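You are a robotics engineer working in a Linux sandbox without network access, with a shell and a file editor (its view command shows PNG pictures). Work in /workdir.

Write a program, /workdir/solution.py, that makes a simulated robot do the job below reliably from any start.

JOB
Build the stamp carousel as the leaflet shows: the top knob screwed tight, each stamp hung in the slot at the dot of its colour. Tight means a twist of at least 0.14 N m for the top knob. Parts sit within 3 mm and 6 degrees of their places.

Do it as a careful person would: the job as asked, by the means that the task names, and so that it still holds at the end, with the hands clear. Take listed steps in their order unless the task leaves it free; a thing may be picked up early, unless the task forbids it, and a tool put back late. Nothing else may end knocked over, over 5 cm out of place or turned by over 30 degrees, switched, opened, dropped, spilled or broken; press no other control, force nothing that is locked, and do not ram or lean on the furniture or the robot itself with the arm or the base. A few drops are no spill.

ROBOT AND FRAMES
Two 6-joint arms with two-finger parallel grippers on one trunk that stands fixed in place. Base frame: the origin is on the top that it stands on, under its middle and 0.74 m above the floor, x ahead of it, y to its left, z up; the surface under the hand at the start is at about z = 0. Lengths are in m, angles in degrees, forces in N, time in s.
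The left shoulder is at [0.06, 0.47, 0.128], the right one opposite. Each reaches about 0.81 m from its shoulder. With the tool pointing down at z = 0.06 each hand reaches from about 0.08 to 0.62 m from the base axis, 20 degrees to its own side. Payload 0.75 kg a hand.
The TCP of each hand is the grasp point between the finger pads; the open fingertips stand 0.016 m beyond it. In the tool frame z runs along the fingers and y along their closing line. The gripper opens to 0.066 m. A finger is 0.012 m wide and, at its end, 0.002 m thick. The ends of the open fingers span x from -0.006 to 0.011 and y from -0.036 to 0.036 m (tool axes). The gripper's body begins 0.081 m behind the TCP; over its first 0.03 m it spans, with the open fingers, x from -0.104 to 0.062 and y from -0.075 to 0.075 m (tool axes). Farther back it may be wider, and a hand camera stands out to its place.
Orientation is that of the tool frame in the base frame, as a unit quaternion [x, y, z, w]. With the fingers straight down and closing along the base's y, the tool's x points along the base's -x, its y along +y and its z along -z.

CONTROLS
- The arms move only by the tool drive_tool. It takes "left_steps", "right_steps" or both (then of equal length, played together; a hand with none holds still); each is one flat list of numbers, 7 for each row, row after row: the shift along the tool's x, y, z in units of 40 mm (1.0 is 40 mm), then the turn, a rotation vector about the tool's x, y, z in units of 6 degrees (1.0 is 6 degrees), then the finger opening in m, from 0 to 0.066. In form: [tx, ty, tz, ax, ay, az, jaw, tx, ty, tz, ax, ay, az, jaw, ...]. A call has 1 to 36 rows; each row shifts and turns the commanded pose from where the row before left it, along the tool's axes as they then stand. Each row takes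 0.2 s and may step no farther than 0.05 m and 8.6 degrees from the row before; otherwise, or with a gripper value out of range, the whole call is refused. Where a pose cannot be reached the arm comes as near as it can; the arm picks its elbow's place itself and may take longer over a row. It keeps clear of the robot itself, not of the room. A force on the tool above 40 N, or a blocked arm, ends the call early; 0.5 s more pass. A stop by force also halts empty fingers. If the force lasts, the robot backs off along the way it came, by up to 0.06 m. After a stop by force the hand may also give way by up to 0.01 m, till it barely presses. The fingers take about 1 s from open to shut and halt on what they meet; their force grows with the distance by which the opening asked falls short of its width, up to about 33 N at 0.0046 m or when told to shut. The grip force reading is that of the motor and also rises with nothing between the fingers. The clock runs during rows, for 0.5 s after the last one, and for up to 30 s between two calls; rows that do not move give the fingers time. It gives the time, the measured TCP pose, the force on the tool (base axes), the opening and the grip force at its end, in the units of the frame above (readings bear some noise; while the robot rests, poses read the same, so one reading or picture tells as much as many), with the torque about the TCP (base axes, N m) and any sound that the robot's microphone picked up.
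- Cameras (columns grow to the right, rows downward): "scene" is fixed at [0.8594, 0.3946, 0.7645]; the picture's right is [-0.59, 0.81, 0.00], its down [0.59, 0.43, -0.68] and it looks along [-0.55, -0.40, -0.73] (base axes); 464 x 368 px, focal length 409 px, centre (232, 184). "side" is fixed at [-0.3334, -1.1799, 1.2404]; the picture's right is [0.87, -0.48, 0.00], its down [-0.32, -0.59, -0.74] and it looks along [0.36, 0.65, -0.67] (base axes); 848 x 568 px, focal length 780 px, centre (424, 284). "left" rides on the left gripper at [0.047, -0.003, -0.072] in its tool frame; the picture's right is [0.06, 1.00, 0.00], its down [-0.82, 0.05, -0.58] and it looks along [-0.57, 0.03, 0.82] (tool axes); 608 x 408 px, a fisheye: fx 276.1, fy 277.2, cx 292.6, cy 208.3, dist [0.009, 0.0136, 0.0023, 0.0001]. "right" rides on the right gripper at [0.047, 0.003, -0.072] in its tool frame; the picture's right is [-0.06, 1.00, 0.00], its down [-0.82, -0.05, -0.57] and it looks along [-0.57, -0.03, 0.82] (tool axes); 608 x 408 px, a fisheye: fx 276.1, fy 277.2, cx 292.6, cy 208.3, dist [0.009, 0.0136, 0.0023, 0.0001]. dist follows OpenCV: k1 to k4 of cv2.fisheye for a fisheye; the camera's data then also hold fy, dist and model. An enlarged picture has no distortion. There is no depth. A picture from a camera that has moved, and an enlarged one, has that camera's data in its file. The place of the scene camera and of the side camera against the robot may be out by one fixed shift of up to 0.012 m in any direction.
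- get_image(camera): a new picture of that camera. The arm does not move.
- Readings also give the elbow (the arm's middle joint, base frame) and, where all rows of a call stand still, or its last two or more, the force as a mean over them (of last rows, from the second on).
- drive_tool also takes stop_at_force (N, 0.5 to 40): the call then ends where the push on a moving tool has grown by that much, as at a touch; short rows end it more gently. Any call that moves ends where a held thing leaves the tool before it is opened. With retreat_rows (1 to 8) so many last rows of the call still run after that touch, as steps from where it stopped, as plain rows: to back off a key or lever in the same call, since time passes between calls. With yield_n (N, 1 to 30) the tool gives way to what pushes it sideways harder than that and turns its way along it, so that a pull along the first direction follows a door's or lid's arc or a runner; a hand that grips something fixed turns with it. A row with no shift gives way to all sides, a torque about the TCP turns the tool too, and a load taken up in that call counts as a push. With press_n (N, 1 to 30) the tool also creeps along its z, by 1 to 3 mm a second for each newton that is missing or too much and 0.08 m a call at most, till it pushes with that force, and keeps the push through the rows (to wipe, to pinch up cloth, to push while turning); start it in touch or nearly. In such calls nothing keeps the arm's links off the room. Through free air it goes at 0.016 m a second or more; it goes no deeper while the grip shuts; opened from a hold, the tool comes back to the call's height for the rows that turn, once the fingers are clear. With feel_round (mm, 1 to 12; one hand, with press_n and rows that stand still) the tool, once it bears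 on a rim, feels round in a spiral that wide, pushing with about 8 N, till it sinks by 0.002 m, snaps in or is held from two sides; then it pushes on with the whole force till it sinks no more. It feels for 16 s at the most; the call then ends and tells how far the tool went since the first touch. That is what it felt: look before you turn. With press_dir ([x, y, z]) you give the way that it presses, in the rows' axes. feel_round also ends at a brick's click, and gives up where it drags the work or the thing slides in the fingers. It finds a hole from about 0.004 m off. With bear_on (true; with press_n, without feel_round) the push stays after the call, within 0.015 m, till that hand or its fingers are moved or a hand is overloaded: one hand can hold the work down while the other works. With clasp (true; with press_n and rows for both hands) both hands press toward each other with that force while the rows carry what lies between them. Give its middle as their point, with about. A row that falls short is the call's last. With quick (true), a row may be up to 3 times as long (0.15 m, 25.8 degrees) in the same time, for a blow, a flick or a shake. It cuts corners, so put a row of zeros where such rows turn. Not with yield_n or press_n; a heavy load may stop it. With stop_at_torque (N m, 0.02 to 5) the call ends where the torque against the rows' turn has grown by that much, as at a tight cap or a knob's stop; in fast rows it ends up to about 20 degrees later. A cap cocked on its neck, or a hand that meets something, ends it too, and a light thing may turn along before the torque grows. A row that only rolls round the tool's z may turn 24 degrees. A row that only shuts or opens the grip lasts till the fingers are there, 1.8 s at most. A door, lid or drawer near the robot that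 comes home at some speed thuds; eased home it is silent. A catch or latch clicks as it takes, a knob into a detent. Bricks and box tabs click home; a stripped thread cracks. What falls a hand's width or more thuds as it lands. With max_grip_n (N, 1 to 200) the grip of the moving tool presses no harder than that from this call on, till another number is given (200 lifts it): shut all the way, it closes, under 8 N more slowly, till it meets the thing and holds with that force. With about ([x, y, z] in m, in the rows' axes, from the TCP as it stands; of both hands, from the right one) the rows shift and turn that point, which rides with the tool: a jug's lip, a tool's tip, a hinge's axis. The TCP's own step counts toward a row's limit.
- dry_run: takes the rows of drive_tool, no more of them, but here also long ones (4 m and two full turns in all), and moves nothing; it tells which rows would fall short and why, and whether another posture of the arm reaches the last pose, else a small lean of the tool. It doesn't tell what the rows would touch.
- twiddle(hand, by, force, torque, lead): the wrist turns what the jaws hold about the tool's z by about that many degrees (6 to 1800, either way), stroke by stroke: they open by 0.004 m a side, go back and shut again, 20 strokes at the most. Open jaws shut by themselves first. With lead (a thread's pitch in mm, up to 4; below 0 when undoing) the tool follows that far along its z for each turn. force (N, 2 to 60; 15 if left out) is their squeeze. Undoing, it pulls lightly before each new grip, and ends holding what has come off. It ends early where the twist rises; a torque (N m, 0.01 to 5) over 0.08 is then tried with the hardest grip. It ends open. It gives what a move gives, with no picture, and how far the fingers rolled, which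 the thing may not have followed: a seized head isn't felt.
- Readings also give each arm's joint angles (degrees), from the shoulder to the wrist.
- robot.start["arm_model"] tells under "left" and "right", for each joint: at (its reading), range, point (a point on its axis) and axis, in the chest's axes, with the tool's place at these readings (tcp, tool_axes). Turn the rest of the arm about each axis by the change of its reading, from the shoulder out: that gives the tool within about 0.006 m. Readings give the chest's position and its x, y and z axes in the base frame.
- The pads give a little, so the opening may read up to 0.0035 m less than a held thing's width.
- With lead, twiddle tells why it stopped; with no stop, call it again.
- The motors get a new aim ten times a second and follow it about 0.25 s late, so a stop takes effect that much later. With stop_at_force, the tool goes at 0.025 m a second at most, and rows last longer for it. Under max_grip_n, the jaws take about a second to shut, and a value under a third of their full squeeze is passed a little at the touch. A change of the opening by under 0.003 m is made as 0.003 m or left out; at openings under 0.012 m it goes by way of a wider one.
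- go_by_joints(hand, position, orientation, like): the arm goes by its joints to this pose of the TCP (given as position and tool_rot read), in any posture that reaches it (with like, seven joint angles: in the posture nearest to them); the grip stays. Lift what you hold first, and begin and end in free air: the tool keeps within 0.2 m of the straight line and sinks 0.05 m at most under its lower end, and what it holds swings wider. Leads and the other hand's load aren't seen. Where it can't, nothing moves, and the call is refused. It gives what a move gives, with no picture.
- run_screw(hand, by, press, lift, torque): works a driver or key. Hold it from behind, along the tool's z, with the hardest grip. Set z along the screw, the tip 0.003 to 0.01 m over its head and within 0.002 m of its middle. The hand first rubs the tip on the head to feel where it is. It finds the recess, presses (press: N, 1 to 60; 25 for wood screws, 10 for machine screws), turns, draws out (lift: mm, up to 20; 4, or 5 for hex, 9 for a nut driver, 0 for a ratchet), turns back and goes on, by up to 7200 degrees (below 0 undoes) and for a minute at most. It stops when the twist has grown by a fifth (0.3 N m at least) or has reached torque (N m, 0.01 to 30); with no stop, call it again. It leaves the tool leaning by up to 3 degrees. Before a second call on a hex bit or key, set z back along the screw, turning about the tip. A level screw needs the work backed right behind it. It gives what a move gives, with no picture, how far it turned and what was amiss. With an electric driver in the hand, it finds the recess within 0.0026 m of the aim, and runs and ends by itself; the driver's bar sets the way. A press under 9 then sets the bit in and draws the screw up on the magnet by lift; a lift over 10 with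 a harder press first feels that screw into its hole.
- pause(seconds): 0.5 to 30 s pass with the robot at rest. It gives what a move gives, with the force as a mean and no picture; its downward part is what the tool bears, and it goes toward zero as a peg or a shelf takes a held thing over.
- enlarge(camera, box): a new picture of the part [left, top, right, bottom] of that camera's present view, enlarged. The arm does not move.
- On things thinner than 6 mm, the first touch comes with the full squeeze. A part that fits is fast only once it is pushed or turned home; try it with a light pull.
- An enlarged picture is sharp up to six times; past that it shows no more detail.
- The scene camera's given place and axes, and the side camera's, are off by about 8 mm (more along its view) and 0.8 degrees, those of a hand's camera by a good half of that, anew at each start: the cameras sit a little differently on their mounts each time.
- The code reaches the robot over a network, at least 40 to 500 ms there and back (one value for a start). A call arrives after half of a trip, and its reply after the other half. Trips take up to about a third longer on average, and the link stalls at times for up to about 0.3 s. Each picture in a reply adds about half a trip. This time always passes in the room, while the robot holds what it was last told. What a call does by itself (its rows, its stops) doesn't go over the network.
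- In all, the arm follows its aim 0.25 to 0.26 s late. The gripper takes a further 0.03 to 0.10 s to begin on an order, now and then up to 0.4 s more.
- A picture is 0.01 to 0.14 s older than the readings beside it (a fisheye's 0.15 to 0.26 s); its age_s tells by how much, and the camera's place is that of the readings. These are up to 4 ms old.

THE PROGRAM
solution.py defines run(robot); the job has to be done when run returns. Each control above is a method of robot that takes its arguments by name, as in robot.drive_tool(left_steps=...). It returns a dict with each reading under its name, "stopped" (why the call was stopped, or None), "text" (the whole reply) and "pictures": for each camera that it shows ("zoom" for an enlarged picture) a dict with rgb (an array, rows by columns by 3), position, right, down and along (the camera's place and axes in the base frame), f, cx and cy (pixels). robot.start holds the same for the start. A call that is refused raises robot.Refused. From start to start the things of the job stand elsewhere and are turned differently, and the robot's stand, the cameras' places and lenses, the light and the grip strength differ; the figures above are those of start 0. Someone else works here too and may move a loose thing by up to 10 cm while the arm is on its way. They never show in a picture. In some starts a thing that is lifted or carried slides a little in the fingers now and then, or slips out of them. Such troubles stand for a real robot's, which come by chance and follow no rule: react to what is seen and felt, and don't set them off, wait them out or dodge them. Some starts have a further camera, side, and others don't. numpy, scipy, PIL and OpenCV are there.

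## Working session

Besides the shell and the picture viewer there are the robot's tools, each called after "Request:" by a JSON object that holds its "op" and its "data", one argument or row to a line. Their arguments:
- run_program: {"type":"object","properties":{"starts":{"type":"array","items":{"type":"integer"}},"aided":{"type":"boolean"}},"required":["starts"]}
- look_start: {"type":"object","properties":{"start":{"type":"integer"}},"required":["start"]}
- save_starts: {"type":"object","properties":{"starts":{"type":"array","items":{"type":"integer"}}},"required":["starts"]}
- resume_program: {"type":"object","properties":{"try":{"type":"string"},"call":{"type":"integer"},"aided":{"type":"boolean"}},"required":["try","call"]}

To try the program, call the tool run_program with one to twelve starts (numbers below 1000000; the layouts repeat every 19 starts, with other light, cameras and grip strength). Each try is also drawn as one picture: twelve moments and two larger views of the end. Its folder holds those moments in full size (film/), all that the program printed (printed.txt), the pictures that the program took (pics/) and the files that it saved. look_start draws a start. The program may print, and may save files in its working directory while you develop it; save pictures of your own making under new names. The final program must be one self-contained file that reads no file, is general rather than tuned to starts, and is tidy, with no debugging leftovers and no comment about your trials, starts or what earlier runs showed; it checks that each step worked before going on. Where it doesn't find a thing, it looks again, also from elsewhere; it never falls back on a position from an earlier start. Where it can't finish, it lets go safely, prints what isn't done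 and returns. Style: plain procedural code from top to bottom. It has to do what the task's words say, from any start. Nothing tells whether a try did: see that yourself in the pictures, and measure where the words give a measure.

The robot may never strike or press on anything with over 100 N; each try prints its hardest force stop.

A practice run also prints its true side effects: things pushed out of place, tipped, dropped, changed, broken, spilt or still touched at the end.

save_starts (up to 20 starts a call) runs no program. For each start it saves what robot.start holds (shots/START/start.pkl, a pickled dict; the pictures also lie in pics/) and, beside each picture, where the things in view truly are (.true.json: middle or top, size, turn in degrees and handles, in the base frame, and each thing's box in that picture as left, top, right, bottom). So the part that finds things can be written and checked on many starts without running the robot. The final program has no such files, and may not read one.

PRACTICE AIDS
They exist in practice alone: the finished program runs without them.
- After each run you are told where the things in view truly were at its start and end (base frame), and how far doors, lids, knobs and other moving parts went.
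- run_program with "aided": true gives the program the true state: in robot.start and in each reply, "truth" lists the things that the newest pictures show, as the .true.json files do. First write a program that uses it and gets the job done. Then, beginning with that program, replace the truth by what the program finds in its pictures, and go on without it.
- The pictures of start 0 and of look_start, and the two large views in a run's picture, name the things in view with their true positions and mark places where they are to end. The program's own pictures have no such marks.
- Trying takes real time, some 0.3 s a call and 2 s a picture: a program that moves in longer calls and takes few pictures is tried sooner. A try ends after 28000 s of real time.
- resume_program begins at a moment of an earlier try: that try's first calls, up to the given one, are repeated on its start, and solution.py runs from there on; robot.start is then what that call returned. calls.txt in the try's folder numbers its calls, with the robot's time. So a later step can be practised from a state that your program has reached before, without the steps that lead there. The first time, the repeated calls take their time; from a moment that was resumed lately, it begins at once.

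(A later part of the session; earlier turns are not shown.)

```bash
cd /workdir && cat src/a_base.py src/b_arm.py src/c_shapes.py
```

```text
"""Builds the stamp carousel. Lengths are in m, angles in rad, poses are 4 x 4 matrices."""
from itertools import combinations, product

import cv2
import numpy as np
from scipy.optimize import linear_sum_assignment
from scipy.spatial.transform import Rotation

MM, DEG = 1e-3, np.pi / 180
EX, EY, EZ = np.eye(3)
SIDE = {'left': 1.0, 'right': -1.0}


class Trouble(Exception):
    """A step did not work."""


# ---------------------------------------------------------------- poses

def unit(v):
    return v / (np.linalg.norm(v, axis=-1, keepdims=True) + 1e-12)


def pose(position=(0, 0, 0), rotation=np.eye(3)):
    result = np.eye(4)
    result[:3, :3], result[:3, 3] = rotation, position
    return result


def turn(rotvec):
    return pose(rotation=cv2.Rodrigues(np.asarray(rotvec, float))[0])


def inverse(frame):
    return pose(-frame[:3, 3] @ frame[:3, :3], frame[:3, :3].T)


def apply(frame, points):
    return points @ frame[:3, :3].T + frame[:3, 3]


def nudge(frame, step):
    """The frame shifted by step[:3] and turned about its origin by step[3:], in the outer axes."""
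    return pose(frame[:3, 3] + step[:3], turn(step[3:])[:3, :3] @ frame[:3, :3])


def difference(start, end):
    """The step that nudges start to end."""
    rotation = end[:3, :3] @ start[:3, :3].T
    axis = (rotation[(2, 0, 1), (1, 2, 0)] - rotation[(1, 2, 0), (2, 0, 1)]) / 2
    sine, cosine = np.linalg.norm(axis), (np.trace(rotation) - 1) / 2
    rotvec = axis * np.arctan2(sine, cosine) / (sine + 1e-15) if cosine > 0 else cv2.Rodrigues(rotation)[0].ravel()
    return np.concatenate([end[:3, 3] - start[:3, 3], rotvec])


def pointing_down(position, yaw, pitch=0.0):
    """A tool pose with the fingers down and the camera facing along yaw; pitch makes it look steeper."""
    return pose(position) @ turn(EZ * yaw) @ turn(EY * (np.pi + pitch))


# ---------------------------------------------------------------- arms

UPPER_ARM, FOREARM, WRIST_TO_TCP = np.array([0.0595, 0.0, 0.3]), 0.3, 0.1998
JOINT_LOW = np.array([-170, -98, 10, -110, 10, -170]) * DEG
JOINT_HIGH = np.array([170, 66, 168, 110, 122, 170]) * DEG
FRICTION_LAG = np.array([0.12, 0.6, 0.35, 0.17, 0.28, 0.08]) * DEG
OPEN = 0.066
ARMS = {}


def shoulder(hand):
    return np.array([0.06, 0.47 * SIDE[hand], 0.128])


def other_hand(hand):
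    return 'left' if hand == 'right' else 'right'


def links(hand, q):
    """Frames of the upper arm, the forearm and the tool of an ideal arm."""
    s = SIDE[hand]
    upper = pose(shoulder(hand)) @ turn(-s * q[0] * EZ) @ turn(q[1] * EY)
    fore = upper @ pose(UPPER_ARM) @ turn((q[2] - np.pi / 2) * EY)
    wrist = fore @ pose(FOREARM * EX) @ turn(-s * q[3] * EX) @ turn(q[4] * EY) @ turn(-s * q[5] * EX)
    return upper, fore, wrist @ pose(WRIST_TO_TCP * EX) @ turn(np.pi / 2 * EY)


def ideal_joints(hand, tool):
    """Joint angles of an ideal arm for a tool pose, or None if it is too far away."""
    s = SIDE[hand]
    x, y, z = tool[:3, 3] - WRIST_TO_TCP * tool[:3, 2] - shoulder(hand)
    reach, upper = np.sqrt(x * x + y * y + z * z), np.linalg.norm(UPPER_ARM)
    if not 0.05 < reach < upper + FOREARM:
        return None
    at_shoulder = np.arccos((upper ** 2 + reach ** 2 - FOREARM ** 2) / (2 * upper * reach))
    at_elbow = np.arccos((upper ** 2 + FOREARM ** 2 - reach ** 2) / (2 * upper * FOREARM))
    crook, heading = np.arctan2(UPPER_ARM[0], UPPER_ARM[2]), np.arctan2(y, x)
    lift = np.arctan2(np.hypot(x, y), z) - at_shoulder - crook
    bend = np.pi - at_elbow + crook
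    m = (turn((np.pi / 2 - lift - bend) * EY) @ turn(-heading * EZ) @ tool @ turn(-np.pi / 2 * EY))
    return np.array([-s * heading, lift, bend, -s * np.arctan2(m[1, 0], -m[2, 0]),
                     np.arccos(np.clip(m[0, 0], -1, 1)), -s * np.arctan2(m[0, 1], m[0, 2])])


def stand(errors):
    return nudge(np.eye(4), errors[6:12])


def true_tool(hand, q, errors=None):
    """Where the tool is at these readings; errors are six joint offsets and the stand's misplacement."""
    errors = ARMS[hand]['errors'] if errors is None else errors
    return stand(errors) @ links(hand, q + errors[:6])[2]


def joints_for(hand, tool):
    """The readings at which the tool truly has this pose, or None if it is out of reach."""
    errors = ARMS[hand]['errors']
    q = ideal_joints(hand, inverse(stand(errors)) @ tool)
    if q is None or np.any(q - errors[:6] < JOINT_LOW) or np.any(q - errors[:6] > JOINT_HIGH):
        return None
    return q - errors[:6]


def tool_now(hand):
    return true_tool(hand, ARMS[hand]['q'])


def read_tool(reply, hand):
    return pose(reply[hand + '_position'], Rotation.from_quat(reply[hand + '_tool_rot']).as_matrix())


def take_readings(reply, hand):
    """Notes the opening and the joint angles, which are read both directly and by way of the tool's pose."""
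    coarse = np.delete(reply[hand + '_joint angles'], 2) * DEG
    fine = ideal_joints(hand, read_tool(reply, hand))
    agree = fine is not None and np.abs(fine - coarse).max() < 0.4 * DEG
    ARMS[hand].update(q=0.35 * fine + 0.65 * coarse if agree else coarse, width=reply[hand + '_gripper_width'])


def send(robot, hand, aims, **options):
    """Drives the commanded pose through the aims, a row each."""
    arm, rows = ARMS[hand], []
    for aim in aims:
        step = difference(np.eye(4), inverse(arm['aim']) @ aim)
        parts = int(max(np.linalg.norm(step[:3]) / 0.045, np.linalg.norm(step[3:]) / (8 * DEG))) + 1
        for k in range(1, parts + 1):
            row = difference(np.eye(4), inverse(nudge(np.eye(4), step * (k - 1) / parts))
                             @ nudge(np.eye(4), step * k / parts))
            rows.append([*(row[:3] / 0.04), *(row[3:] / (6 * DEG)), arm['jaw']])
        arm['aim'] = aim
    for first in range(0, len(rows), 36):
        reply = robot.drive_tool(**{hand + '_steps': np.ravel(rows[first:first + 36]).tolist()}, **options)
        take_readings(reply, hand)
        if reply['stopped']:
            break
    return reply


def sag(hand, q):
    """How far the joints give way to gravity."""
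    reach = np.linalg.norm((apply(links(hand, q)[2], -0.15 * EZ) - shoulder(hand))[:2])
    return ARMS[hand]['bias'] + np.array([0, 2.05 * reach, 0.45, 0, 0, 0]) * DEG


def follow(robot, hand, path, learn=True, **options):
    """Runs through joint angles, leading each joint by its sag and its friction."""
    arm, aims = ARMS[hand], []
    before = arm['q']
    for q in path:
        turning = np.abs(q - before) > 0.03 * DEG
        arm['order'] = np.where(turning, q - sag(hand, q) + np.sign(q - before) * FRICTION_LAG, arm['order'])
        before = np.where(turning, q, before)
        aims.append(links(hand, arm['order'])[2])
    reply = send(robot, hand, aims + aims[-1:], **options)
    if learn and not reply['stopped']:
        arm['bias'] = arm['bias'] + 0.4 * (arm['q'] - path[-1])
    return reply


def eased(count):
    """Fractions of a way that start and end gently."""
    return (1 - np.cos(np.pi * np.arange(1, count + 1) / count)) / 2


def row_count(start, end, stride):
    step = difference(start, end)
    return 2 + int(1.5 * max(np.linalg.norm(step[:3]) / stride, np.linalg.norm(step[3:]) / (8 * DEG)))


def straight_path(hand, start, end, stride=0.03):
    """Joint angles along a straight line between two tool poses, or None if part of it is out of reach."""
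    step = difference(start, end)
    path = [joints_for(hand, nudge(start, step * f)) for f in eased(row_count(start, end, stride))]
    if any(q is None for q in path) or np.abs(np.diff(path, axis=0)).max() > 60 * DEG:
        return None
    return path


def swing_path(hand, q_start, q_end):
    count = max(row_count(true_tool(hand, q_start), true_tool(hand, q_end), 0.04),
                int(np.abs(q_end - q_start).max() / (7 * DEG)))
    return [q_start + f * (q_end - q_start) for f in eased(count)]


def aim_is_lost(hand):
    """A call that stops early leaves the commanded pose at the measured one."""
    arm = ARMS[hand]
    arm.update(order=arm['q'], aim=links(hand, arm['q'])[2])


def synchronise(robot, hand):
    """Makes the commanded pose a known one, right where the arm is."""
    arm = ARMS[hand]
    arm['order'] = arm['q'] - sag(hand, arm['q'])
    arm['aim'] = links(hand, arm['order'])[2]
    take_readings(robot.go_by_joints(
        hand=hand, position=arm['aim'][:3, 3].tolist(),
        orientation=Rotation.from_matrix(arm['aim'][:3, :3]).as_quat().tolist(),
        like=np.insert(arm['order'] / DEG, 2, 0.0).tolist()), hand)


def set_up_arm(robot, hand):
    tool, picture = read_tool(robot.start, hand), robot.start['pictures'][hand]
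    mount = inverse(tool) @ given_camera(picture)
    ARMS[hand] = dict(errors=np.zeros(12), bias=np.zeros(6), aim=tool, jaw=OPEN, load=None, way_out=None, busy=False,
                      lens=lens_of(picture), given_mount=mount, mount=mount)
    take_readings(robot.start, hand)


def given_camera(picture):
    axes = np.column_stack([picture['right'], picture['down'], picture['along']])
    return pose(picture['position'], Rotation.from_matrix(axes).as_matrix())


# ---------------------------------------------------------------- the things and their shapes

STACK = ('column', 'bearing', 'plate', 'collar', 'dish', 'knob')
STAMPS = ('brown', 'white', 'purple', 'blue', 'green', 'yellow', 'orange', 'red')
EITHER_WAY_UP = ('column', 'bearing', 'collar')
BOARDS = {'parts board': (0.1, 0.125), 'stamp board': (0.09, 0.15)}
BOARD_TOP, ROD_TIP, THREAD_END, PLATE_THICKNESS, DOT_CIRCLE = 0.008, 0.1667, 0.1525, 0.006, 0.04
LEAFLET_DEPTH, LEAFLET_LEAN, LEAFLET_WIDTH, LEAFLET_HEIGHT = 0.193, 0.142, 0.42, 0.265

# Half sections (radius, height) in mm, counter-clockwise. A thing's z runs up its axis from its underside.
SECTIONS = {name: np.array(points) * MM for name, points in {
    'foot': [(0, 2.5), (60, 2.5), (60, 10.5), (58.5, 12), (14, 18), (3.9, 18), (3.9, 165.7), (3, 166.7), (0, 166.7)],
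    'tip': [(0, 153), (3.9, 153), (3.9, 165.7), (3, 166.7), (0, 166.7)],
    'column': [(4.5, 0), (11, 0), (11, 60), (4.5, 60)],
    'bearing': [(4.5, 0), (16, 0), (16, 10), (4.5, 10)],
    'plate': [(4.5, 6), (13, 6), (13, 24), (4.5, 24)],
    'collar': [(4.5, 0), (10, 0), (10, 20), (4.5, 20)],
    'dish': [(4.5, 0), (27, 0), (27, 16), (24, 16), (24, 3), (8, 3), (8, 20), (4.5, 20)],
    'knob': [(0, 14), (4.3, 14), (4.3, 0), (9, 0), (9, 6.2), (15.1, 6.2), (15.1, 16.1), (13, 20.2),
             (7, 21.5), (0, 22)],
    'stamp': [(0, 0), (13.5, 0), (13.5, 3), (15, 3), (15, 14), (14.4, 15.4), (13, 16), (4.5, 16), (4.5, 44), (10, 44),
              (12, 46), (12, 60.4), (11.5, 62.2), (10.2, 63.5), (8.4, 64), (0, 64)]}.items()}
SECTIONS['head'] = np.vstack([(0, 0.044), SECTIONS['stamp'][9:]])
PLATE_TOOTH = np.array([(56, 0), (56, 5.7), (75, 5.7), (79.4, 9.7), (73.9, 30.6)]) * MM
FINGER_CORNERS = np.array([(8.67, 1.66, 16), (8.8, 0, 16), (-1.13, -0.18, 16), (-12.57, 3.02, -15),
                           (14.57, 15.96, -15)]) * MM

# Colours as multiples of the table's, with how far their brightness varies, and a circle (mm) inside the paint.
PAINTS = {'brown': ((0.63, 0.43, 0.33), 0.2), 'white': ((1.25, 1.22, 1.23), 0.17), 'purple': ((0.62, 0.42, 0.79), 0.2),
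          'blue': ((0.37, 0.51, 0.93), 0.2), 'green': ((0.36, 0.68, 0.45), 0.2), 'yellow': ((1.22, 1.02, 0.31), 0.17),
          'orange': ((1.17, 0.63, 0.28), 0.17), 'red': ((0.89, 0.33, 0.28), 0.2), 'foot': ((0.42, 0.47, 0.45), 0.25),
          'column': ((0.9, 0.88, 0.88), 0.6), 'bearing': ((0.92, 0.7, 0.24), 0.4), 'plate': ((0.42, 0.43, 0.46), 0.25),
          'collar': ((0.42, 0.73, 0.8), 0.3), 'dish': ((0.38, 0.39, 0.42), 0.3), 'knob': ((0.36, 0.37, 0.39), 0.3)}
PATCHES = {'stamp': (9.5, 53), 'foot': (40, 14), 'column': (7.7, 50), 'bearing': (11, 7), 'plate': (25, 6),
           'collar': (7.3, 13), 'dish': (17, 5), 'knob': (11, 13)}


def kind(name):
    return 'stamp' if name in STAMPS else name


def title(name):
    return name + ' stamp' * (name in STAMPS)


def ring(radius, height, count, middle=(0.0, 0.0)):
    """Points and tangents of a level circle."""
    angle = np.arange(count) * 2 * np.pi / count
    out = np.column_stack([np.cos(angle), np.sin(angle), 0 * angle])
    return out * radius + [*middle, height], np.cross(EZ, out)


def line(start, end, spacing):
    """Points and tangents of a straight edge."""
    start, end = np.asarray(start, float), np.asarray(end, float)
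    count = int(np.linalg.norm(end - start) / spacing) + 1
    points = start + np.outer((np.arange(count) + 0.5) / count, end - start)
    return points, np.tile(unit(end - start), (count, 1))


def joined(edges):
    return tuple(np.concatenate(part) for part in zip(*edges))


def within(section, points):
    radius, height = np.hypot(points[..., 0], points[..., 1]), points[..., 2]
    inside = np.zeros(radius.shape, bool)
    for (r0, z0), (r1, z1) in zip(section, np.roll(section, -1, 0)):
        if z0 != z1:
            inside ^= ((z0 > height) != (z1 > height)) & (radius < r0 + (height - z0) * (r1 - r0) / (z1 - z0))
    return inside


def unhidden(section, edges, eye):
    points, tangents = edges
    steps = np.geomspace(0.0015, np.hypot(2 * section[:, 0].max(), section[:, 1].max()), 20)
    seen = ~within(section, points[:, None] + unit(eye - points)[:, None] * steps[:, None]).any(1)
    return points[seen], tangents[seen]


def turned_edges(section, eye, spacing):
    """Silhouette and sharp rims of a turned solid."""
    sides = np.roll(section, -1, 0) - section
    normals = unit(sides[:, ::-1] * [1, -1])
    away, heading = np.hypot(eye[0], eye[1]) + 1e-9, np.arctan2(eye[1], eye[0])
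    edges = []
    for i, (radius, height) in enumerate(section):
        if radius > 0:
            points, tangents = ring(radius, height, max(16, int(2 * np.pi * radius / spacing)))
            sight = np.column_stack([points[:, :2] @ eye[:2] / radius - radius, eye[2] - points[:, 2]])
            before, after = sight @ normals[i - 1] > 0, sight @ normals[i] > 0
            convex, sharp = sides[i] @ normals[i - 1] < 0, normals[i - 1] @ normals[i] < 0.68
            keep = (before != after) & convex | before & after & sharp
            edges.append((points[keep], tangents[keep]))
        if normals[i, 0] > 1e-6:
            cosine = (radius - normals[i, 1] * (eye[2] - height) / normals[i, 0]) / away
            for angle in heading + np.arccos(cosine) * np.array([1, -1]) if abs(cosine) < 1 else ():
                ends = [(r * np.cos(angle), r * np.sin(angle), z) for r, z in (section[i], section[i] + sides[i])]
                edges.append(line(*ends, spacing))
    return joined(edges)


def middle(name, frame):
    return apply(frame, EZ * SECTIONS[kind(name)][:, 1].max() / 2)


def flipped(name, frame):
    return frame @ pose(EZ * SECTIONS[kind(name)][:, 1].max()) @ turn(EX * np.pi)


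def is_lying(frame):
    return bool(abs(frame[2, 2]) < 0.5)


def patch(name):
    return ring(*np.array(PATCHES[kind(name)]) * MM, 16)[0]


def dot_middles():
    return ring(DOT_CIRCLE, PLATE_THICKNESS, 8)[0]


def plate_edges(eye, spacing):
    """The slotted rim and the dots; a slot and its dot lie along the plate's x."""
    half = np.column_stack([PLATE_TOOTH, np.zeros(len(PLATE_TOOTH))])
    tooth = np.vstack([half[:0:-1] * [1, -1, 1], half[1:-1]])
    corners = np.vstack([apply(turn(EZ * k * 45 * DEG), tooth) for k in range(8)])
    edges = [ring(0.0075, PLATE_THICKNESS, max(12, int(0.047 / spacing)), dot[:2]) for dot in dot_middles()]
    for start, end in zip(corners, np.roll(corners, -1, 0)):
        far_side = np.cross(end - start, EZ) @ (eye - start) * np.sign(eye[2]) < 0
        lift = EZ * PLATE_THICKNESS * (far_side == (eye[2] > 0))
        edges.append(line(start + lift, end + lift, spacing))
    return joined(edges)


def outline(name, eye, spacing):
    """Points and tangents, in the thing's frame, of the edges that show from the eye."""
    if name in BOARDS:
        corners = np.array([(1, 1, 1), (-1, 1, 1), (-1, -1, 1), (1, -1, 1)]) * [*BOARDS[name], BOARD_TOP - MM]
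        return joined([line(a, b, 2 * spacing) for a, b in zip(corners, np.roll(corners, 1, 0))])
    if name == 'leaflet':
        return leaflet_edges(3 * spacing)
    section = SECTIONS[kind(name)]
    edges = [turned_edges(section, eye, spacing)]
    if name == 'plate':
        edges.append(plate_edges(eye, 1.5 * spacing))
    if name == 'knob':
        edges.append(ring(*section[6], max(16, int(0.094 / spacing))))
    return unhidden(section, joined(edges), eye)


def on_leaflet(across, up):
    """The point of the printed face at these fractions of its width and height; it faces along -x."""
    return np.array([up * LEAFLET_LEAN - LEAFLET_DEPTH / 2, (0.5 - across) * LEAFLET_WIDTH, up * LEAFLET_HEIGHT])


def leaflet_edges(spacing):
    """The sheet's border and the rules between its panels."""
    rules = [((0, up), (1, up)) for up in (0, 0.335, 0.633, 1)]
    rules += [((across, 0), (across, 1)) for across in (0, 0.26, 1)]
    rules += [((across, 0.335), (across, 0.92)) for across in (0.5, 0.74)]
    return joined([line(on_leaflet(*start), on_leaflet(*end), spacing) for start, end in rules])


def finger_edges(width):
    """Edges of both fingers that stand against the background, in the tool's frame."""
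    outer, inner, back, back_up, outer_up = FINGER_CORNERS + EY * width / 2
    points, tangents = joined([line(0.8 * inner + 0.2 * back, 0.2 * inner + 0.8 * back, 0.5 * MM),
                               line(0.95 * back + 0.05 * back_up, back_up, 1.3 * MM),
                               line(0.95 * outer + 0.05 * outer_up, outer_up, 1.3 * MM)])
    return joined([(points, tangents), (points * [1, -1, 1], tangents * [1, -1, 1])])
```

```bash
cd /workdir && cat src/j_plan.py src/k_handle.py
```

```text
# ---------------------------------------------------------------- choosing grips

# Where the pads take each thing: height on its axis, radius there, how far the fingertips reach past, and how wide
# they open for it (mm). A stamp is taken by its head, or by its neck where it lies in a tight corner.
GRIPS = {part: np.array(grip) * MM for part, grip in {
    'foot': (95, 4, 8, 44), 'column': (56, 11, 7, 38), 'bearing': (6, 16, 5, 48), 'plate': (17.5, 13, 7, 42),
    'collar': (12, 10, 7, 36), 'dish': (10, 27, 7, 66), 'knob': (11, 15, 7, 46), 'stamp': (56, 12, 6, 40),
    'neck': (29, 4.5, 4.5, 21)}.items()}
SLIGHT_LEANS = np.array([0, -15, 15, -28, 28, -42, 42]) * DEG
STEEP_LEANS = np.array([-55, 55, -70, 70, -90, 90, -107, 107, -125, 125, -138, 138]) * DEG
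STAND_OFF, LIFT, SLOT_RUN, SLOT_RISE, SHOVE_JAW = 0.06, EZ * 0.025, 0.042, 0.008, 0.004


def hold(part, lean):
    """The thing's pose in the tool's frame when the fingers come at it leaning by this much from its axis."""
    height, _, depth, _ = GRIPS[part]
    if part != 'neck':
        to_end = height if abs(lean) < 90 * DEG else SECTIONS[part][:, 1].max() - height
        depth = min(depth, (to_end - 0.8 * MM - 5 * MM * abs(np.sin(lean))) / max(abs(np.cos(lean)), 0.5))
    across = 0.0 if part == 'knob' and lean == 0 else 0.0038
    return pose((across, 0, 0.016 - depth)) @ turn(-EY * (np.pi + lean)) @ pose(-EZ * height)


def opening_for(part):
    return GRIPS[part][3]


def best_pose(hand, name, part, frame, held, shifts=(LIFT,), penalty=lambda tool: 0):
    """The cost and the pose of the tool that holds the thing at the frame most easily, in any spin about its axis.

    The tool must also be able to back off, and to take the thing along each of the shifts. A grip that has been
    taken already may do with less room than one that is being planned."""
    spheres, names = hand_spheres(opening_for(part)), all_but(name)
    if ARMS[hand]['load'] == name:
        spheres[:, 3] -= 1.8 * MM
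    options = []
    for spin in np.arange(0, 360, 10) * DEG + np.arctan2(frame[2, 1], frame[2, 0]):
        tool = frame @ turn(EZ * spin) @ inverse(held)
        if abs(tool[2, 1]) < 0.52 and tool[2, 2] < -0.3 and joints_for(hand, tool) is not None:
            stops = [tool @ pose(-EZ * STAND_OFF * f) for f in (0, 0.3, 1)] + [pose(shift) @ tool for shift in shifts]
            qs = [joints_for(hand, stop) for stop in stops]
            if all(q is not None for q in qs):
                options.append((max(strain(q) for q in qs) + 6 * tool[2, 1] ** 2 + penalty(tool), tool, qs))
    best = np.inf, None
    for cost, tool, qs in sorted(options, key=lambda option: option[0]):
        if cost < best[0] and room(hand, qs[0], spheres, names) > 0.3 * MM:
            points = np.vstack([apply(true_tool(hand, q), spheres[:, :3]) for q in qs[:2]])
            gaps = np.minimum(distances(points, all_but(name, *BOARDS)), robot_distances(points))
            gap = (gaps - np.tile(spheres[:, 3], 2)).min()
            cost += max(0, 1 - gap / 0.012) ** 2
            if cost < best[0] and gap > 2 * MM and all(room(hand, q, spheres, names) > 1.5 * MM for q in qs[1:]):
                best = cost, tool
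    return best


def hanging_pose(hand, name, place, held):
    """The cost and the pose of the tool that holds a stamp in a slot on the arm's side, with the camera outside."""
    facing = place[:3, 0] @ unit((shoulder(hand) - WORLD['foot'][:3, 3]) * [1, 1, 0])
    if facing < -0.1:
        return np.inf, None
    tool = place @ turn(EZ * (1.5 * np.pi - np.arctan2(held[1, 1], held[1, 0]))) @ inverse(held)
    outer = pose(place[:3, 0] * SLOT_RUN + EZ * SLOT_RISE) @ tool
    qs = [joints_for(hand, stop) for stop in (tool, outer, tool @ pose(-EZ * STAND_OFF))]
    spheres = hand_spheres(opening_for('stamp'))
    if any(q is None for q in qs) or room(hand, qs[0], spheres, FITTED[:len(STACK)]) < 0:
        return np.inf, None
    in_the_way = all_but(name, 'foot', *FITTED) + ['knob']
    gap = room(hand, qs[1], np.vstack([spheres, load_spheres(name, held)]), in_the_way)
    cost = max(map(strain, qs)) + 2 * max(0, 1 - gap / 0.022) ** 2 + (1 - facing) ** 2
    return (cost, tool) if gap > 0.008 else (np.inf, None)


def turn_costs(hand, name, held, count):
    """For so many places round the plate, the cost of entering a slot at one of them and turning it to another."""
    costs = np.array([hanging_pose(hand, name, slot_place(WORLD['plate'], 2 * np.pi * k / count), held)[0]
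                      for k in range(count)])
    table = np.full((count, count), np.inf)
    for start in range(count):
        for step in range(-count // 4, count // 4 + 1):
            passed = costs[np.linspace(start, start + step, abs(step) + 1).round().astype(int) % count]
            table[start, (start + step) % count] = (passed[0] + passed.max() + passed[-1] + abs(step) / count) / 3
    return table


def next_turn(hand, name, held, count=72):
    """The cost, the slot and the angle of the next turn of the plate, which is made with the held stamp's neck.

    Turns by other empty slots bring the stamp's own slot to the hand; a turn by its own brings the next one."""
    waiting = [name] + [other for other in STAMPS if other != name and not is_on_carousel(other)]
    table = turn_costs(hand, name, held, count)
    tables = [np.roll(table, -SLOTS[slot] * count // 8, (0, 1)) for slot in waiting]
    further = np.zeros(count)
    for own in (1, 0)[len(waiting) == 1:]:
        options = [tables[own] + np.minimum(further, 4)]
        for _ in range(6):
            further = np.min(options, axis=(0, 2))
            options[1:] = [other + 0.4 + further for other in tables[own + 1:]]
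    first = np.array(options)[:, 0]
    slot, step = np.unravel_index(first.argmin(), first.shape)
    return first.min(), waiting[slot], ((step / count + 0.5) % 1 - 0.5) * 2 * np.pi


def threading_pose(hand, name, held):
    """The cost and the pose of the tool that holds a part in its place on the rod."""
    place = place_of(name)
    return best_pose(hand, name, name, place, held, [EZ * (ROD_TIP + 0.025 - place[2, 3])])


def ways_to_fit(name):
    """The cost of each grip in which the part can be put in its place."""
    ways = {}
    for hand in SIDE:
        for lean in SLIGHT_LEANS[:1 if name == 'knob' else None]:
            held = hold(kind(name), lean)
            if name in STAMPS:
                cost = 0.3 * next_turn(hand, name, held, 32)[0] + abs(lean)
            else:
                cost = threading_pose(hand, name, held)[0]
            if np.isfinite(cost):
                ways[hand, kind(name), lean] = cost, None
    return ways


def off_table(point):
    """How far a point lies outside the middle of the table, where things are safe from its edges."""
    return outside(abs(point[0] - 0.33) - 0.2, abs(point[1]) - 0.52)


def free_spots(name):
    """A few roomy spots on the table or a board, well apart, where the thing can be put down."""
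    radius = HULLS[kind(name)][:, 0].max()
    spots = np.array([(x, y, 0) for x in np.arange(0.14, 0.52, 0.015) for y in np.arange(-0.5, 0.51, 0.015)])
    gaps = np.min([distances(spots + EZ * z, all_but(name, *BOARDS)) for z in (0.005, 0.05, 0.1)]
                  + [robot_distances(spots) - 0.03], axis=0) - radius
    borders = np.array([off_board(spot) for spot in spots])
    reaches = np.hypot(spots[:, 0] - shoulder('left')[0], np.abs(spots[:, 1]) - shoulder('left')[1])
    merits = np.minimum(gaps, 0.08) + np.minimum(np.abs(borders), 0.05) - 0.3 * np.abs(reaches - 0.36)
    result = []
    for k in np.argsort(-merits):
        apart = all(np.linalg.norm(spots[k] - spot) > 0.12 for spot in result)
        if apart and gaps[k] > 0.03 and abs(borders[k]) > radius + 0.02:
            result.append(spots[k] + EZ * BOARD_TOP * (borders[k] < 0))
    return result[:10]


def lying_at(name, spot, heading):
    return resting(name, pose(spot) @ turn(EZ * heading) @ turn(EY * np.pi / 2)
                   @ pose(-EZ * SECTIONS[kind(name)][:, 1].max() / 2), spot[2])


def ways_to_hold(name, frame, shifts=(LIFT,)):
    """The cost and tool pose of each grip (hand, part, lean) that works on the thing at the frame."""
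    hands = [hand for hand in SIDE if np.linalg.norm(frame[:3, 3] - shoulder(hand)) < 0.72]
    grips = [(hand, kind(name), lean) for hand in hands for lean in (*SLIGHT_LEANS, *STEEP_LEANS)]
    if name in STAMPS and is_lying(frame):
        grips += [(hand, 'neck', lean * DEG) for hand in hands for lean in (-90, 90, -107, 107)]
    ways = {grip: best_pose(grip[0], name, grip[1], frame, hold(*grip[1:]), shifts) for grip in grips}
    return {grip: way for grip, way in ways.items() if way[1] is not None}


def cheapest(first, second):
    """The cost and the grip of the easiest carry between two sets of ways."""
    return min(((first[grip][0] + second[grip][0] + 0.3 * np.sin(grip[2]) ** 2 + 0.5 * (grip[1] == 'neck'), grip)
                for grip in first if grip in second), default=(np.inf, None))


def next_carry(name):
    """The next carry on the way to the part's place: its grip (None if there is none), the tool's pose for it, and
    the pose in which the part has to be put down for a new grip (None if this grip will do)."""
    onward = [(0.0, None, ways_to_fit(name))]
    if not onward[0][2]:
        raise Trouble('no hand reaches the place of the ' + title(name))
    starts = [WORLD[name]] + ([flipped(name, WORLD[name])] if name in EITHER_WAY_UP else [])
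    starts = [(frame, ways_to_hold(name, frame)) for frame in starts]
    for stage in ('upright', 'lying', None):
        cost, frame, ways, grip, rest = min(
            ((further + carry[0], frame, ways, carry[1], rest) for frame, ways in starts
             for further, rest, there in onward for carry in [cheapest(ways, there)]), key=lambda option: option[0])
        if cost < (2.5 if stage == 'upright' else 3.5 if stage else np.inf):
            WORLD[name] = frame
            return grip, ways[grip][1], rest
        rests = []
        if stage == 'upright':
            spots = free_spots(name)
            rests = [pose(spot) for spot in spots]
        elif stage == 'lying' and name != 'plate':
            near = sorted(spots, key=lambda spot: np.linalg.norm(spot - WORLD[name][:3, 3]))[:4]
            rests = [lying_at(name, spot, heading) for spot in near for heading in np.arange(8) * 45 * DEG]
        for rest in rests:
            ways = ways_to_hold(name, rest)
            onward.append((1.2 + min(further + cheapest(ways, there)[0] for further, _, there in onward), rest, ways))
    return None, None, None


def ways_out(name):
    """Level shifts that give a thing more space without running it into another or toward an edge, the best first."""
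    centre, body = middle(name, WORLD[name]), load_spheres(name, WORLD[name])[:, :3]
    others = all_but(name, *BOARDS)

    def gap(points):
        return min(distances(points, others).min(), robot_distances(points).min())

    def space(shift):
        return gap(centre + shift + np.outer([0.03, 0.08], EZ))

    shifts = [shift for length in (0.04, 0.07) for shift in ring(length, 0, 24)[0]
              if space(shift) > space(0) + 0.005 and off_table(centre + shift) <= max(off_table(centre), 0)
              and all(gap(body + shift * f) > min(gap(body), 0) - 2 * MM for f in (0.2, 0.4, 0.7, 1))]
    return sorted(shifts, key=space, reverse=True)


def best_shove(name):
    """The hand and the tool's first and last pose that push a hemmed-in thing toward open space, or None."""
    spheres, centre = hand_spheres(SHOVE_JAW), middle(name, WORLD[name])

    def free(hand, tool, names, backs=(0, 0.2, 0.5, 1)):
        qs = (joints_for(hand, tool @ pose(-EZ * STAND_OFF * f)) for f in backs)
        return all(q is not None and room(hand, q, spheres, names) > MM for q in qs)

    for shift, rise, pitch, yaw in product(ways_out(name), (0, 0.006), np.array([0, -25, 25, -38, -48]) * DEG,
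                                           np.arange(0, 360, 20) * DEG):
        start = pointing_down(centre + EZ * rise, yaw, pitch) @ inverse(FINGERTIPS)
        while distances(apply(start, spheres[:, :3]), [name]).min() < 0.005:
            start = pose(-unit(shift) * 0.003) @ start
        end = pose(shift + unit(shift) * 0.006) @ start
        for hand in SIDE:
            between = (nudge(start, difference(start, end) * f) for f in (0.2, 0.4, 0.6, 0.8))
            if free(hand, start, WORLD) and free(hand, end, all_but(name)) and \
                    all(free(hand, tool, all_but(name), [0]) for tool in between):
                return hand, start, end
    return None


# ---------------------------------------------------------------- taking and setting down

def look_at(robot, hand, name, frame):
    if name in ('foot', 'plate'):
        return look(robot, hand)
    radius, height = SECTIONS[kind(name)].max(0)
    return look_closely(robot, hand, middle(name, frame), 1.15 * np.hypot(radius, height / 2) + 0.008)


def find_again(robot, hand, name):
    """Looks at a thing from near by and notes where it is."""
    view = look_at(robot, hand, name, WORLD[name])
    if name in STAMPS and is_on_carousel(name):
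        frame = fit('head', WORLD[name], [view], (4, 4, 2), 0.3, WIDE)
        found = recognised(name, frame, [view], 'head')
    else:
        merit, frame = refine(name, WORLD[name], [view])
        edges = quality(None, frame, [view], name)
        found = merit > 0.35 or edges > 0.68
        if edges < 0.6 and name not in PERCHES:
            leaning = tumbled(name, WORLD[name], [view])
            if quality(None, leaning, [view], name) > max(0.6, edges + 0.15) and quality(name, leaning, [view]) > 0.32:
                found, frame = True, settled(name, leaning)
        if not found:
            merit, frame = find(plan_of([view], middle(name, WORLD[name])[:2] + [[-0.06], [0.06]]), name)
            found = merit > 0.5
    if not found:
        del WORLD[name]
        raise Trouble('the %s is not where it was' % title(name))
    WORLD[name] = frame


def approach(robot, hand, name, tool):
    """Brings the open fingers round a thing, looking at it on the way. Tells whether it lies as it seemed to."""
    travel(robot, hand, tool @ pose(-EZ * STAND_OFF))
    for distance in (0.024, 0.008):
        before = WORLD[name]
        find_again(robot, hand, name)
        shift, tilt = middle(name, WORLD[name]) - middle(name, before), np.cross(before[:3, 2], WORLD[name][:3, 2])
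        centre = pose(middle(name, before))
        moved = nudge(centre, np.r_[shift, tilt]) @ inverse(centre) @ tool
        as_it_seemed = np.linalg.norm(shift) < 0.007 and WORLD[name][:3, 2] @ before[:3, 2] > 0.985
        if not as_it_seemed or joints_for(hand, moved) is None:
            slide(robot, hand, tool @ pose(-EZ * STAND_OFF), 0.025)
            return False
        tool = moved
        slide(robot, hand, tool @ pose(-EZ * distance))
    settle(robot, hand, tool, 1.5 * MM)
    return True


def still_held(hand):
    arm = ARMS[hand]
    return abs(arm['width'] + 2 * MM - 2 * GRIPS[arm['part']][1]) < 4 * MM


def slips(hand):
    """Poses in the tool's frame to which the load may have slid or turned between the pads."""
    arm = ARMS[hand]
    pads = pose(apply(arm['held'], EZ * GRIPS[arm['part']][0]))
    spins = (0, -8, 8, -16, 16, 23) if arm['load'] == 'plate' else (0,)
    tips = (0,) if arm['load'] == 'plate' else (0, -9, 9, -20, 20)
    return [pose(shift) @ pads @ turn(EY * tip * DEG) @ inverse(pads) @ arm['held'] @ turn(EZ * spin * DEG)
            for shift in np.array([(0, 0, 0), (0, 0, 5), (5, 0, 0), (-5, 0, 0)]) * MM for tip in tips for spin in spins]


def load_view(robot, hand):
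    """A picture of the load, placed in the tool's frame."""
    name = ARMS[hand]['load']
    if not still_held(hand):
        raise Trouble('the %s is not in the fingers' % title(name))
    return dict(look_at(robot, hand, name, frame_of(name)), camera=ARMS[hand]['mount'])


def measure_load(robot, hand):
    """Measures how the thing sits in the fingers, and tells whether it could be made out."""
    arm, view = ARMS[hand], load_view(robot, hand)

    def fitted(start):
        frame = fit(arm['load'], start, [view], (2, 0.7, 2), (2, 4, 4), (*NARROW, 0.5))
        return edge_support(view, arm['load'], frame)[0], evidence(arm['load'], frame, [view]), frame

    support, explained, held = fitted(arm['held'])
    if support < 0.75:
        better = [slip for slip in map(fitted, slips(hand)) if slip[0] > support + 0.13 and slip[1] > 1.1 * explained]
        support, explained, held = max(better, key=lambda slip: slip[0] * slip[1], default=(support, explained, held))
    if support > 0.35:
        arm['held'] = held
    return support > 0.35


def check_load(robot, hand):
    if not measure_load(robot, hand):
        raise Trouble('the %s sits badly in the fingers' % title(ARMS[hand]['load']))


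def make_ready(robot, hand, opening):
    """Makes this the working hand, with the other one out of its way."""
    park(robot, other_hand(hand))
    synchronise(robot, hand)
    ARMS[hand].update(jaw=opening, busy=True)
    ARMS[other_hand(hand)]['busy'] = False


def grasp(robot, name, grip, tool):
    """Takes hold of a thing, unless it turns out to lie otherwise than it seemed. Tells whether it did."""
    hand, part, _ = grip
    arm = ARMS[hand]
    arm['part'] = part
    make_ready(robot, hand, opening_for(part))
    if not approach(robot, hand, name, tool):
        return False
    held = inverse(tool_now(hand)) @ WORLD[name]
    set_jaw(robot, hand, 0.0)
    arm.update(load=name, source=WORLD.pop(name), held=pose(-EY * apply(held, EZ * GRIPS[part][0])) @ held)
    if not still_held(hand):
        let_go(robot, hand)
        raise Trouble('the fingers missed the ' + title(name))
    return True


def grasp_from_above(robot, name, most_lean):
    """Takes a part that is on the carousel, and returns the hand."""
    ways = ways_to_hold(name, WORLD[name], [EZ * 0.008])
    grip = cheapest(ways, {grip: way for grip, way in ways.items() if abs(grip[2]) <= most_lean})[1]
    if grip is None or not grasp(robot, name, grip, ways[grip][1]):
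        raise Trouble('the %s cannot be taken where it is' % title(name))
    return grip[0]


def back_off(robot, hand):
    set_jaw(robot, hand, opening_for(ARMS[hand]['part']))
    slide(robot, hand, tool_now(hand) @ pose(-EZ * STAND_OFF), 0.025)


def let_go(robot, hand):
    arm = ARMS[hand]
    WORLD[arm['load']] = frame_of(arm['load'])
    arm.update(load=None, way_out=None)
    back_off(robot, hand)


def aligned(hand, tool, frame):
    """The pose nearest to this one in which the tool holds its load along the frame's axis, at its origin."""
    load = tool @ ARMS[hand]['held']
    return pose(frame[:3, 3]) @ turn(np.cross(load[:3, 2], frame[:3, 2])) @ pose(-load[:3, 3]) @ tool


def put_down(robot, hand, rest):
    arm = ARMS[hand]
    tool = best_pose(hand, arm['load'], arm['part'], rest, arm['held'])[1]
    if tool is None:
        raise Trouble('the %s cannot be put down in this grip' % title(arm['load']))
    travel(robot, hand, pose(LIFT) @ tool)
    measure_load(robot, hand)
    tool = aligned(hand, tool, rest)
    slide(robot, hand, pose(EZ * 0.005) @ tool)
    slide(robot, hand, pose(-EZ * 0.7 * MM) @ tool, learn=False)
    let_go(robot, hand)


def shove(robot, name):
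    """Pushes a thing that no grip reaches into the open, with the fingertips."""
    way = None if is_on_carousel(name) else best_shove(name)
    if way is None:
        return
    hand, start, end = way
    make_ready(robot, hand, SHOVE_JAW)
    travel(robot, hand, start @ pose(-EZ * STAND_OFF))
    settle(robot, hand, start, 2 * MM)
    feel_along(robot, hand, end)
    slide(robot, hand, tool_now(hand) @ pose(-EZ * STAND_OFF))


def bring(robot, name):
    """Takes the part, by as many new grips as it needs, and returns the hand that holds it ready."""
    for _ in range(8):
        grip, tool, rest = next_carry(name)
        if grip is None:
            shove(robot, name)
            del WORLD[name]
            raise Trouble('no grip reached the ' + title(name))
        hand = grip[0]
        if grasp(robot, name, grip, tool):
            slide(robot, hand, pose(LIFT) @ tool_now(hand))
            check_load(robot, hand)
            if rest is None:
                return hand
            put_down(robot, hand, rest)
    raise Trouble('the %s does not come into a good grip' % title(name))
```

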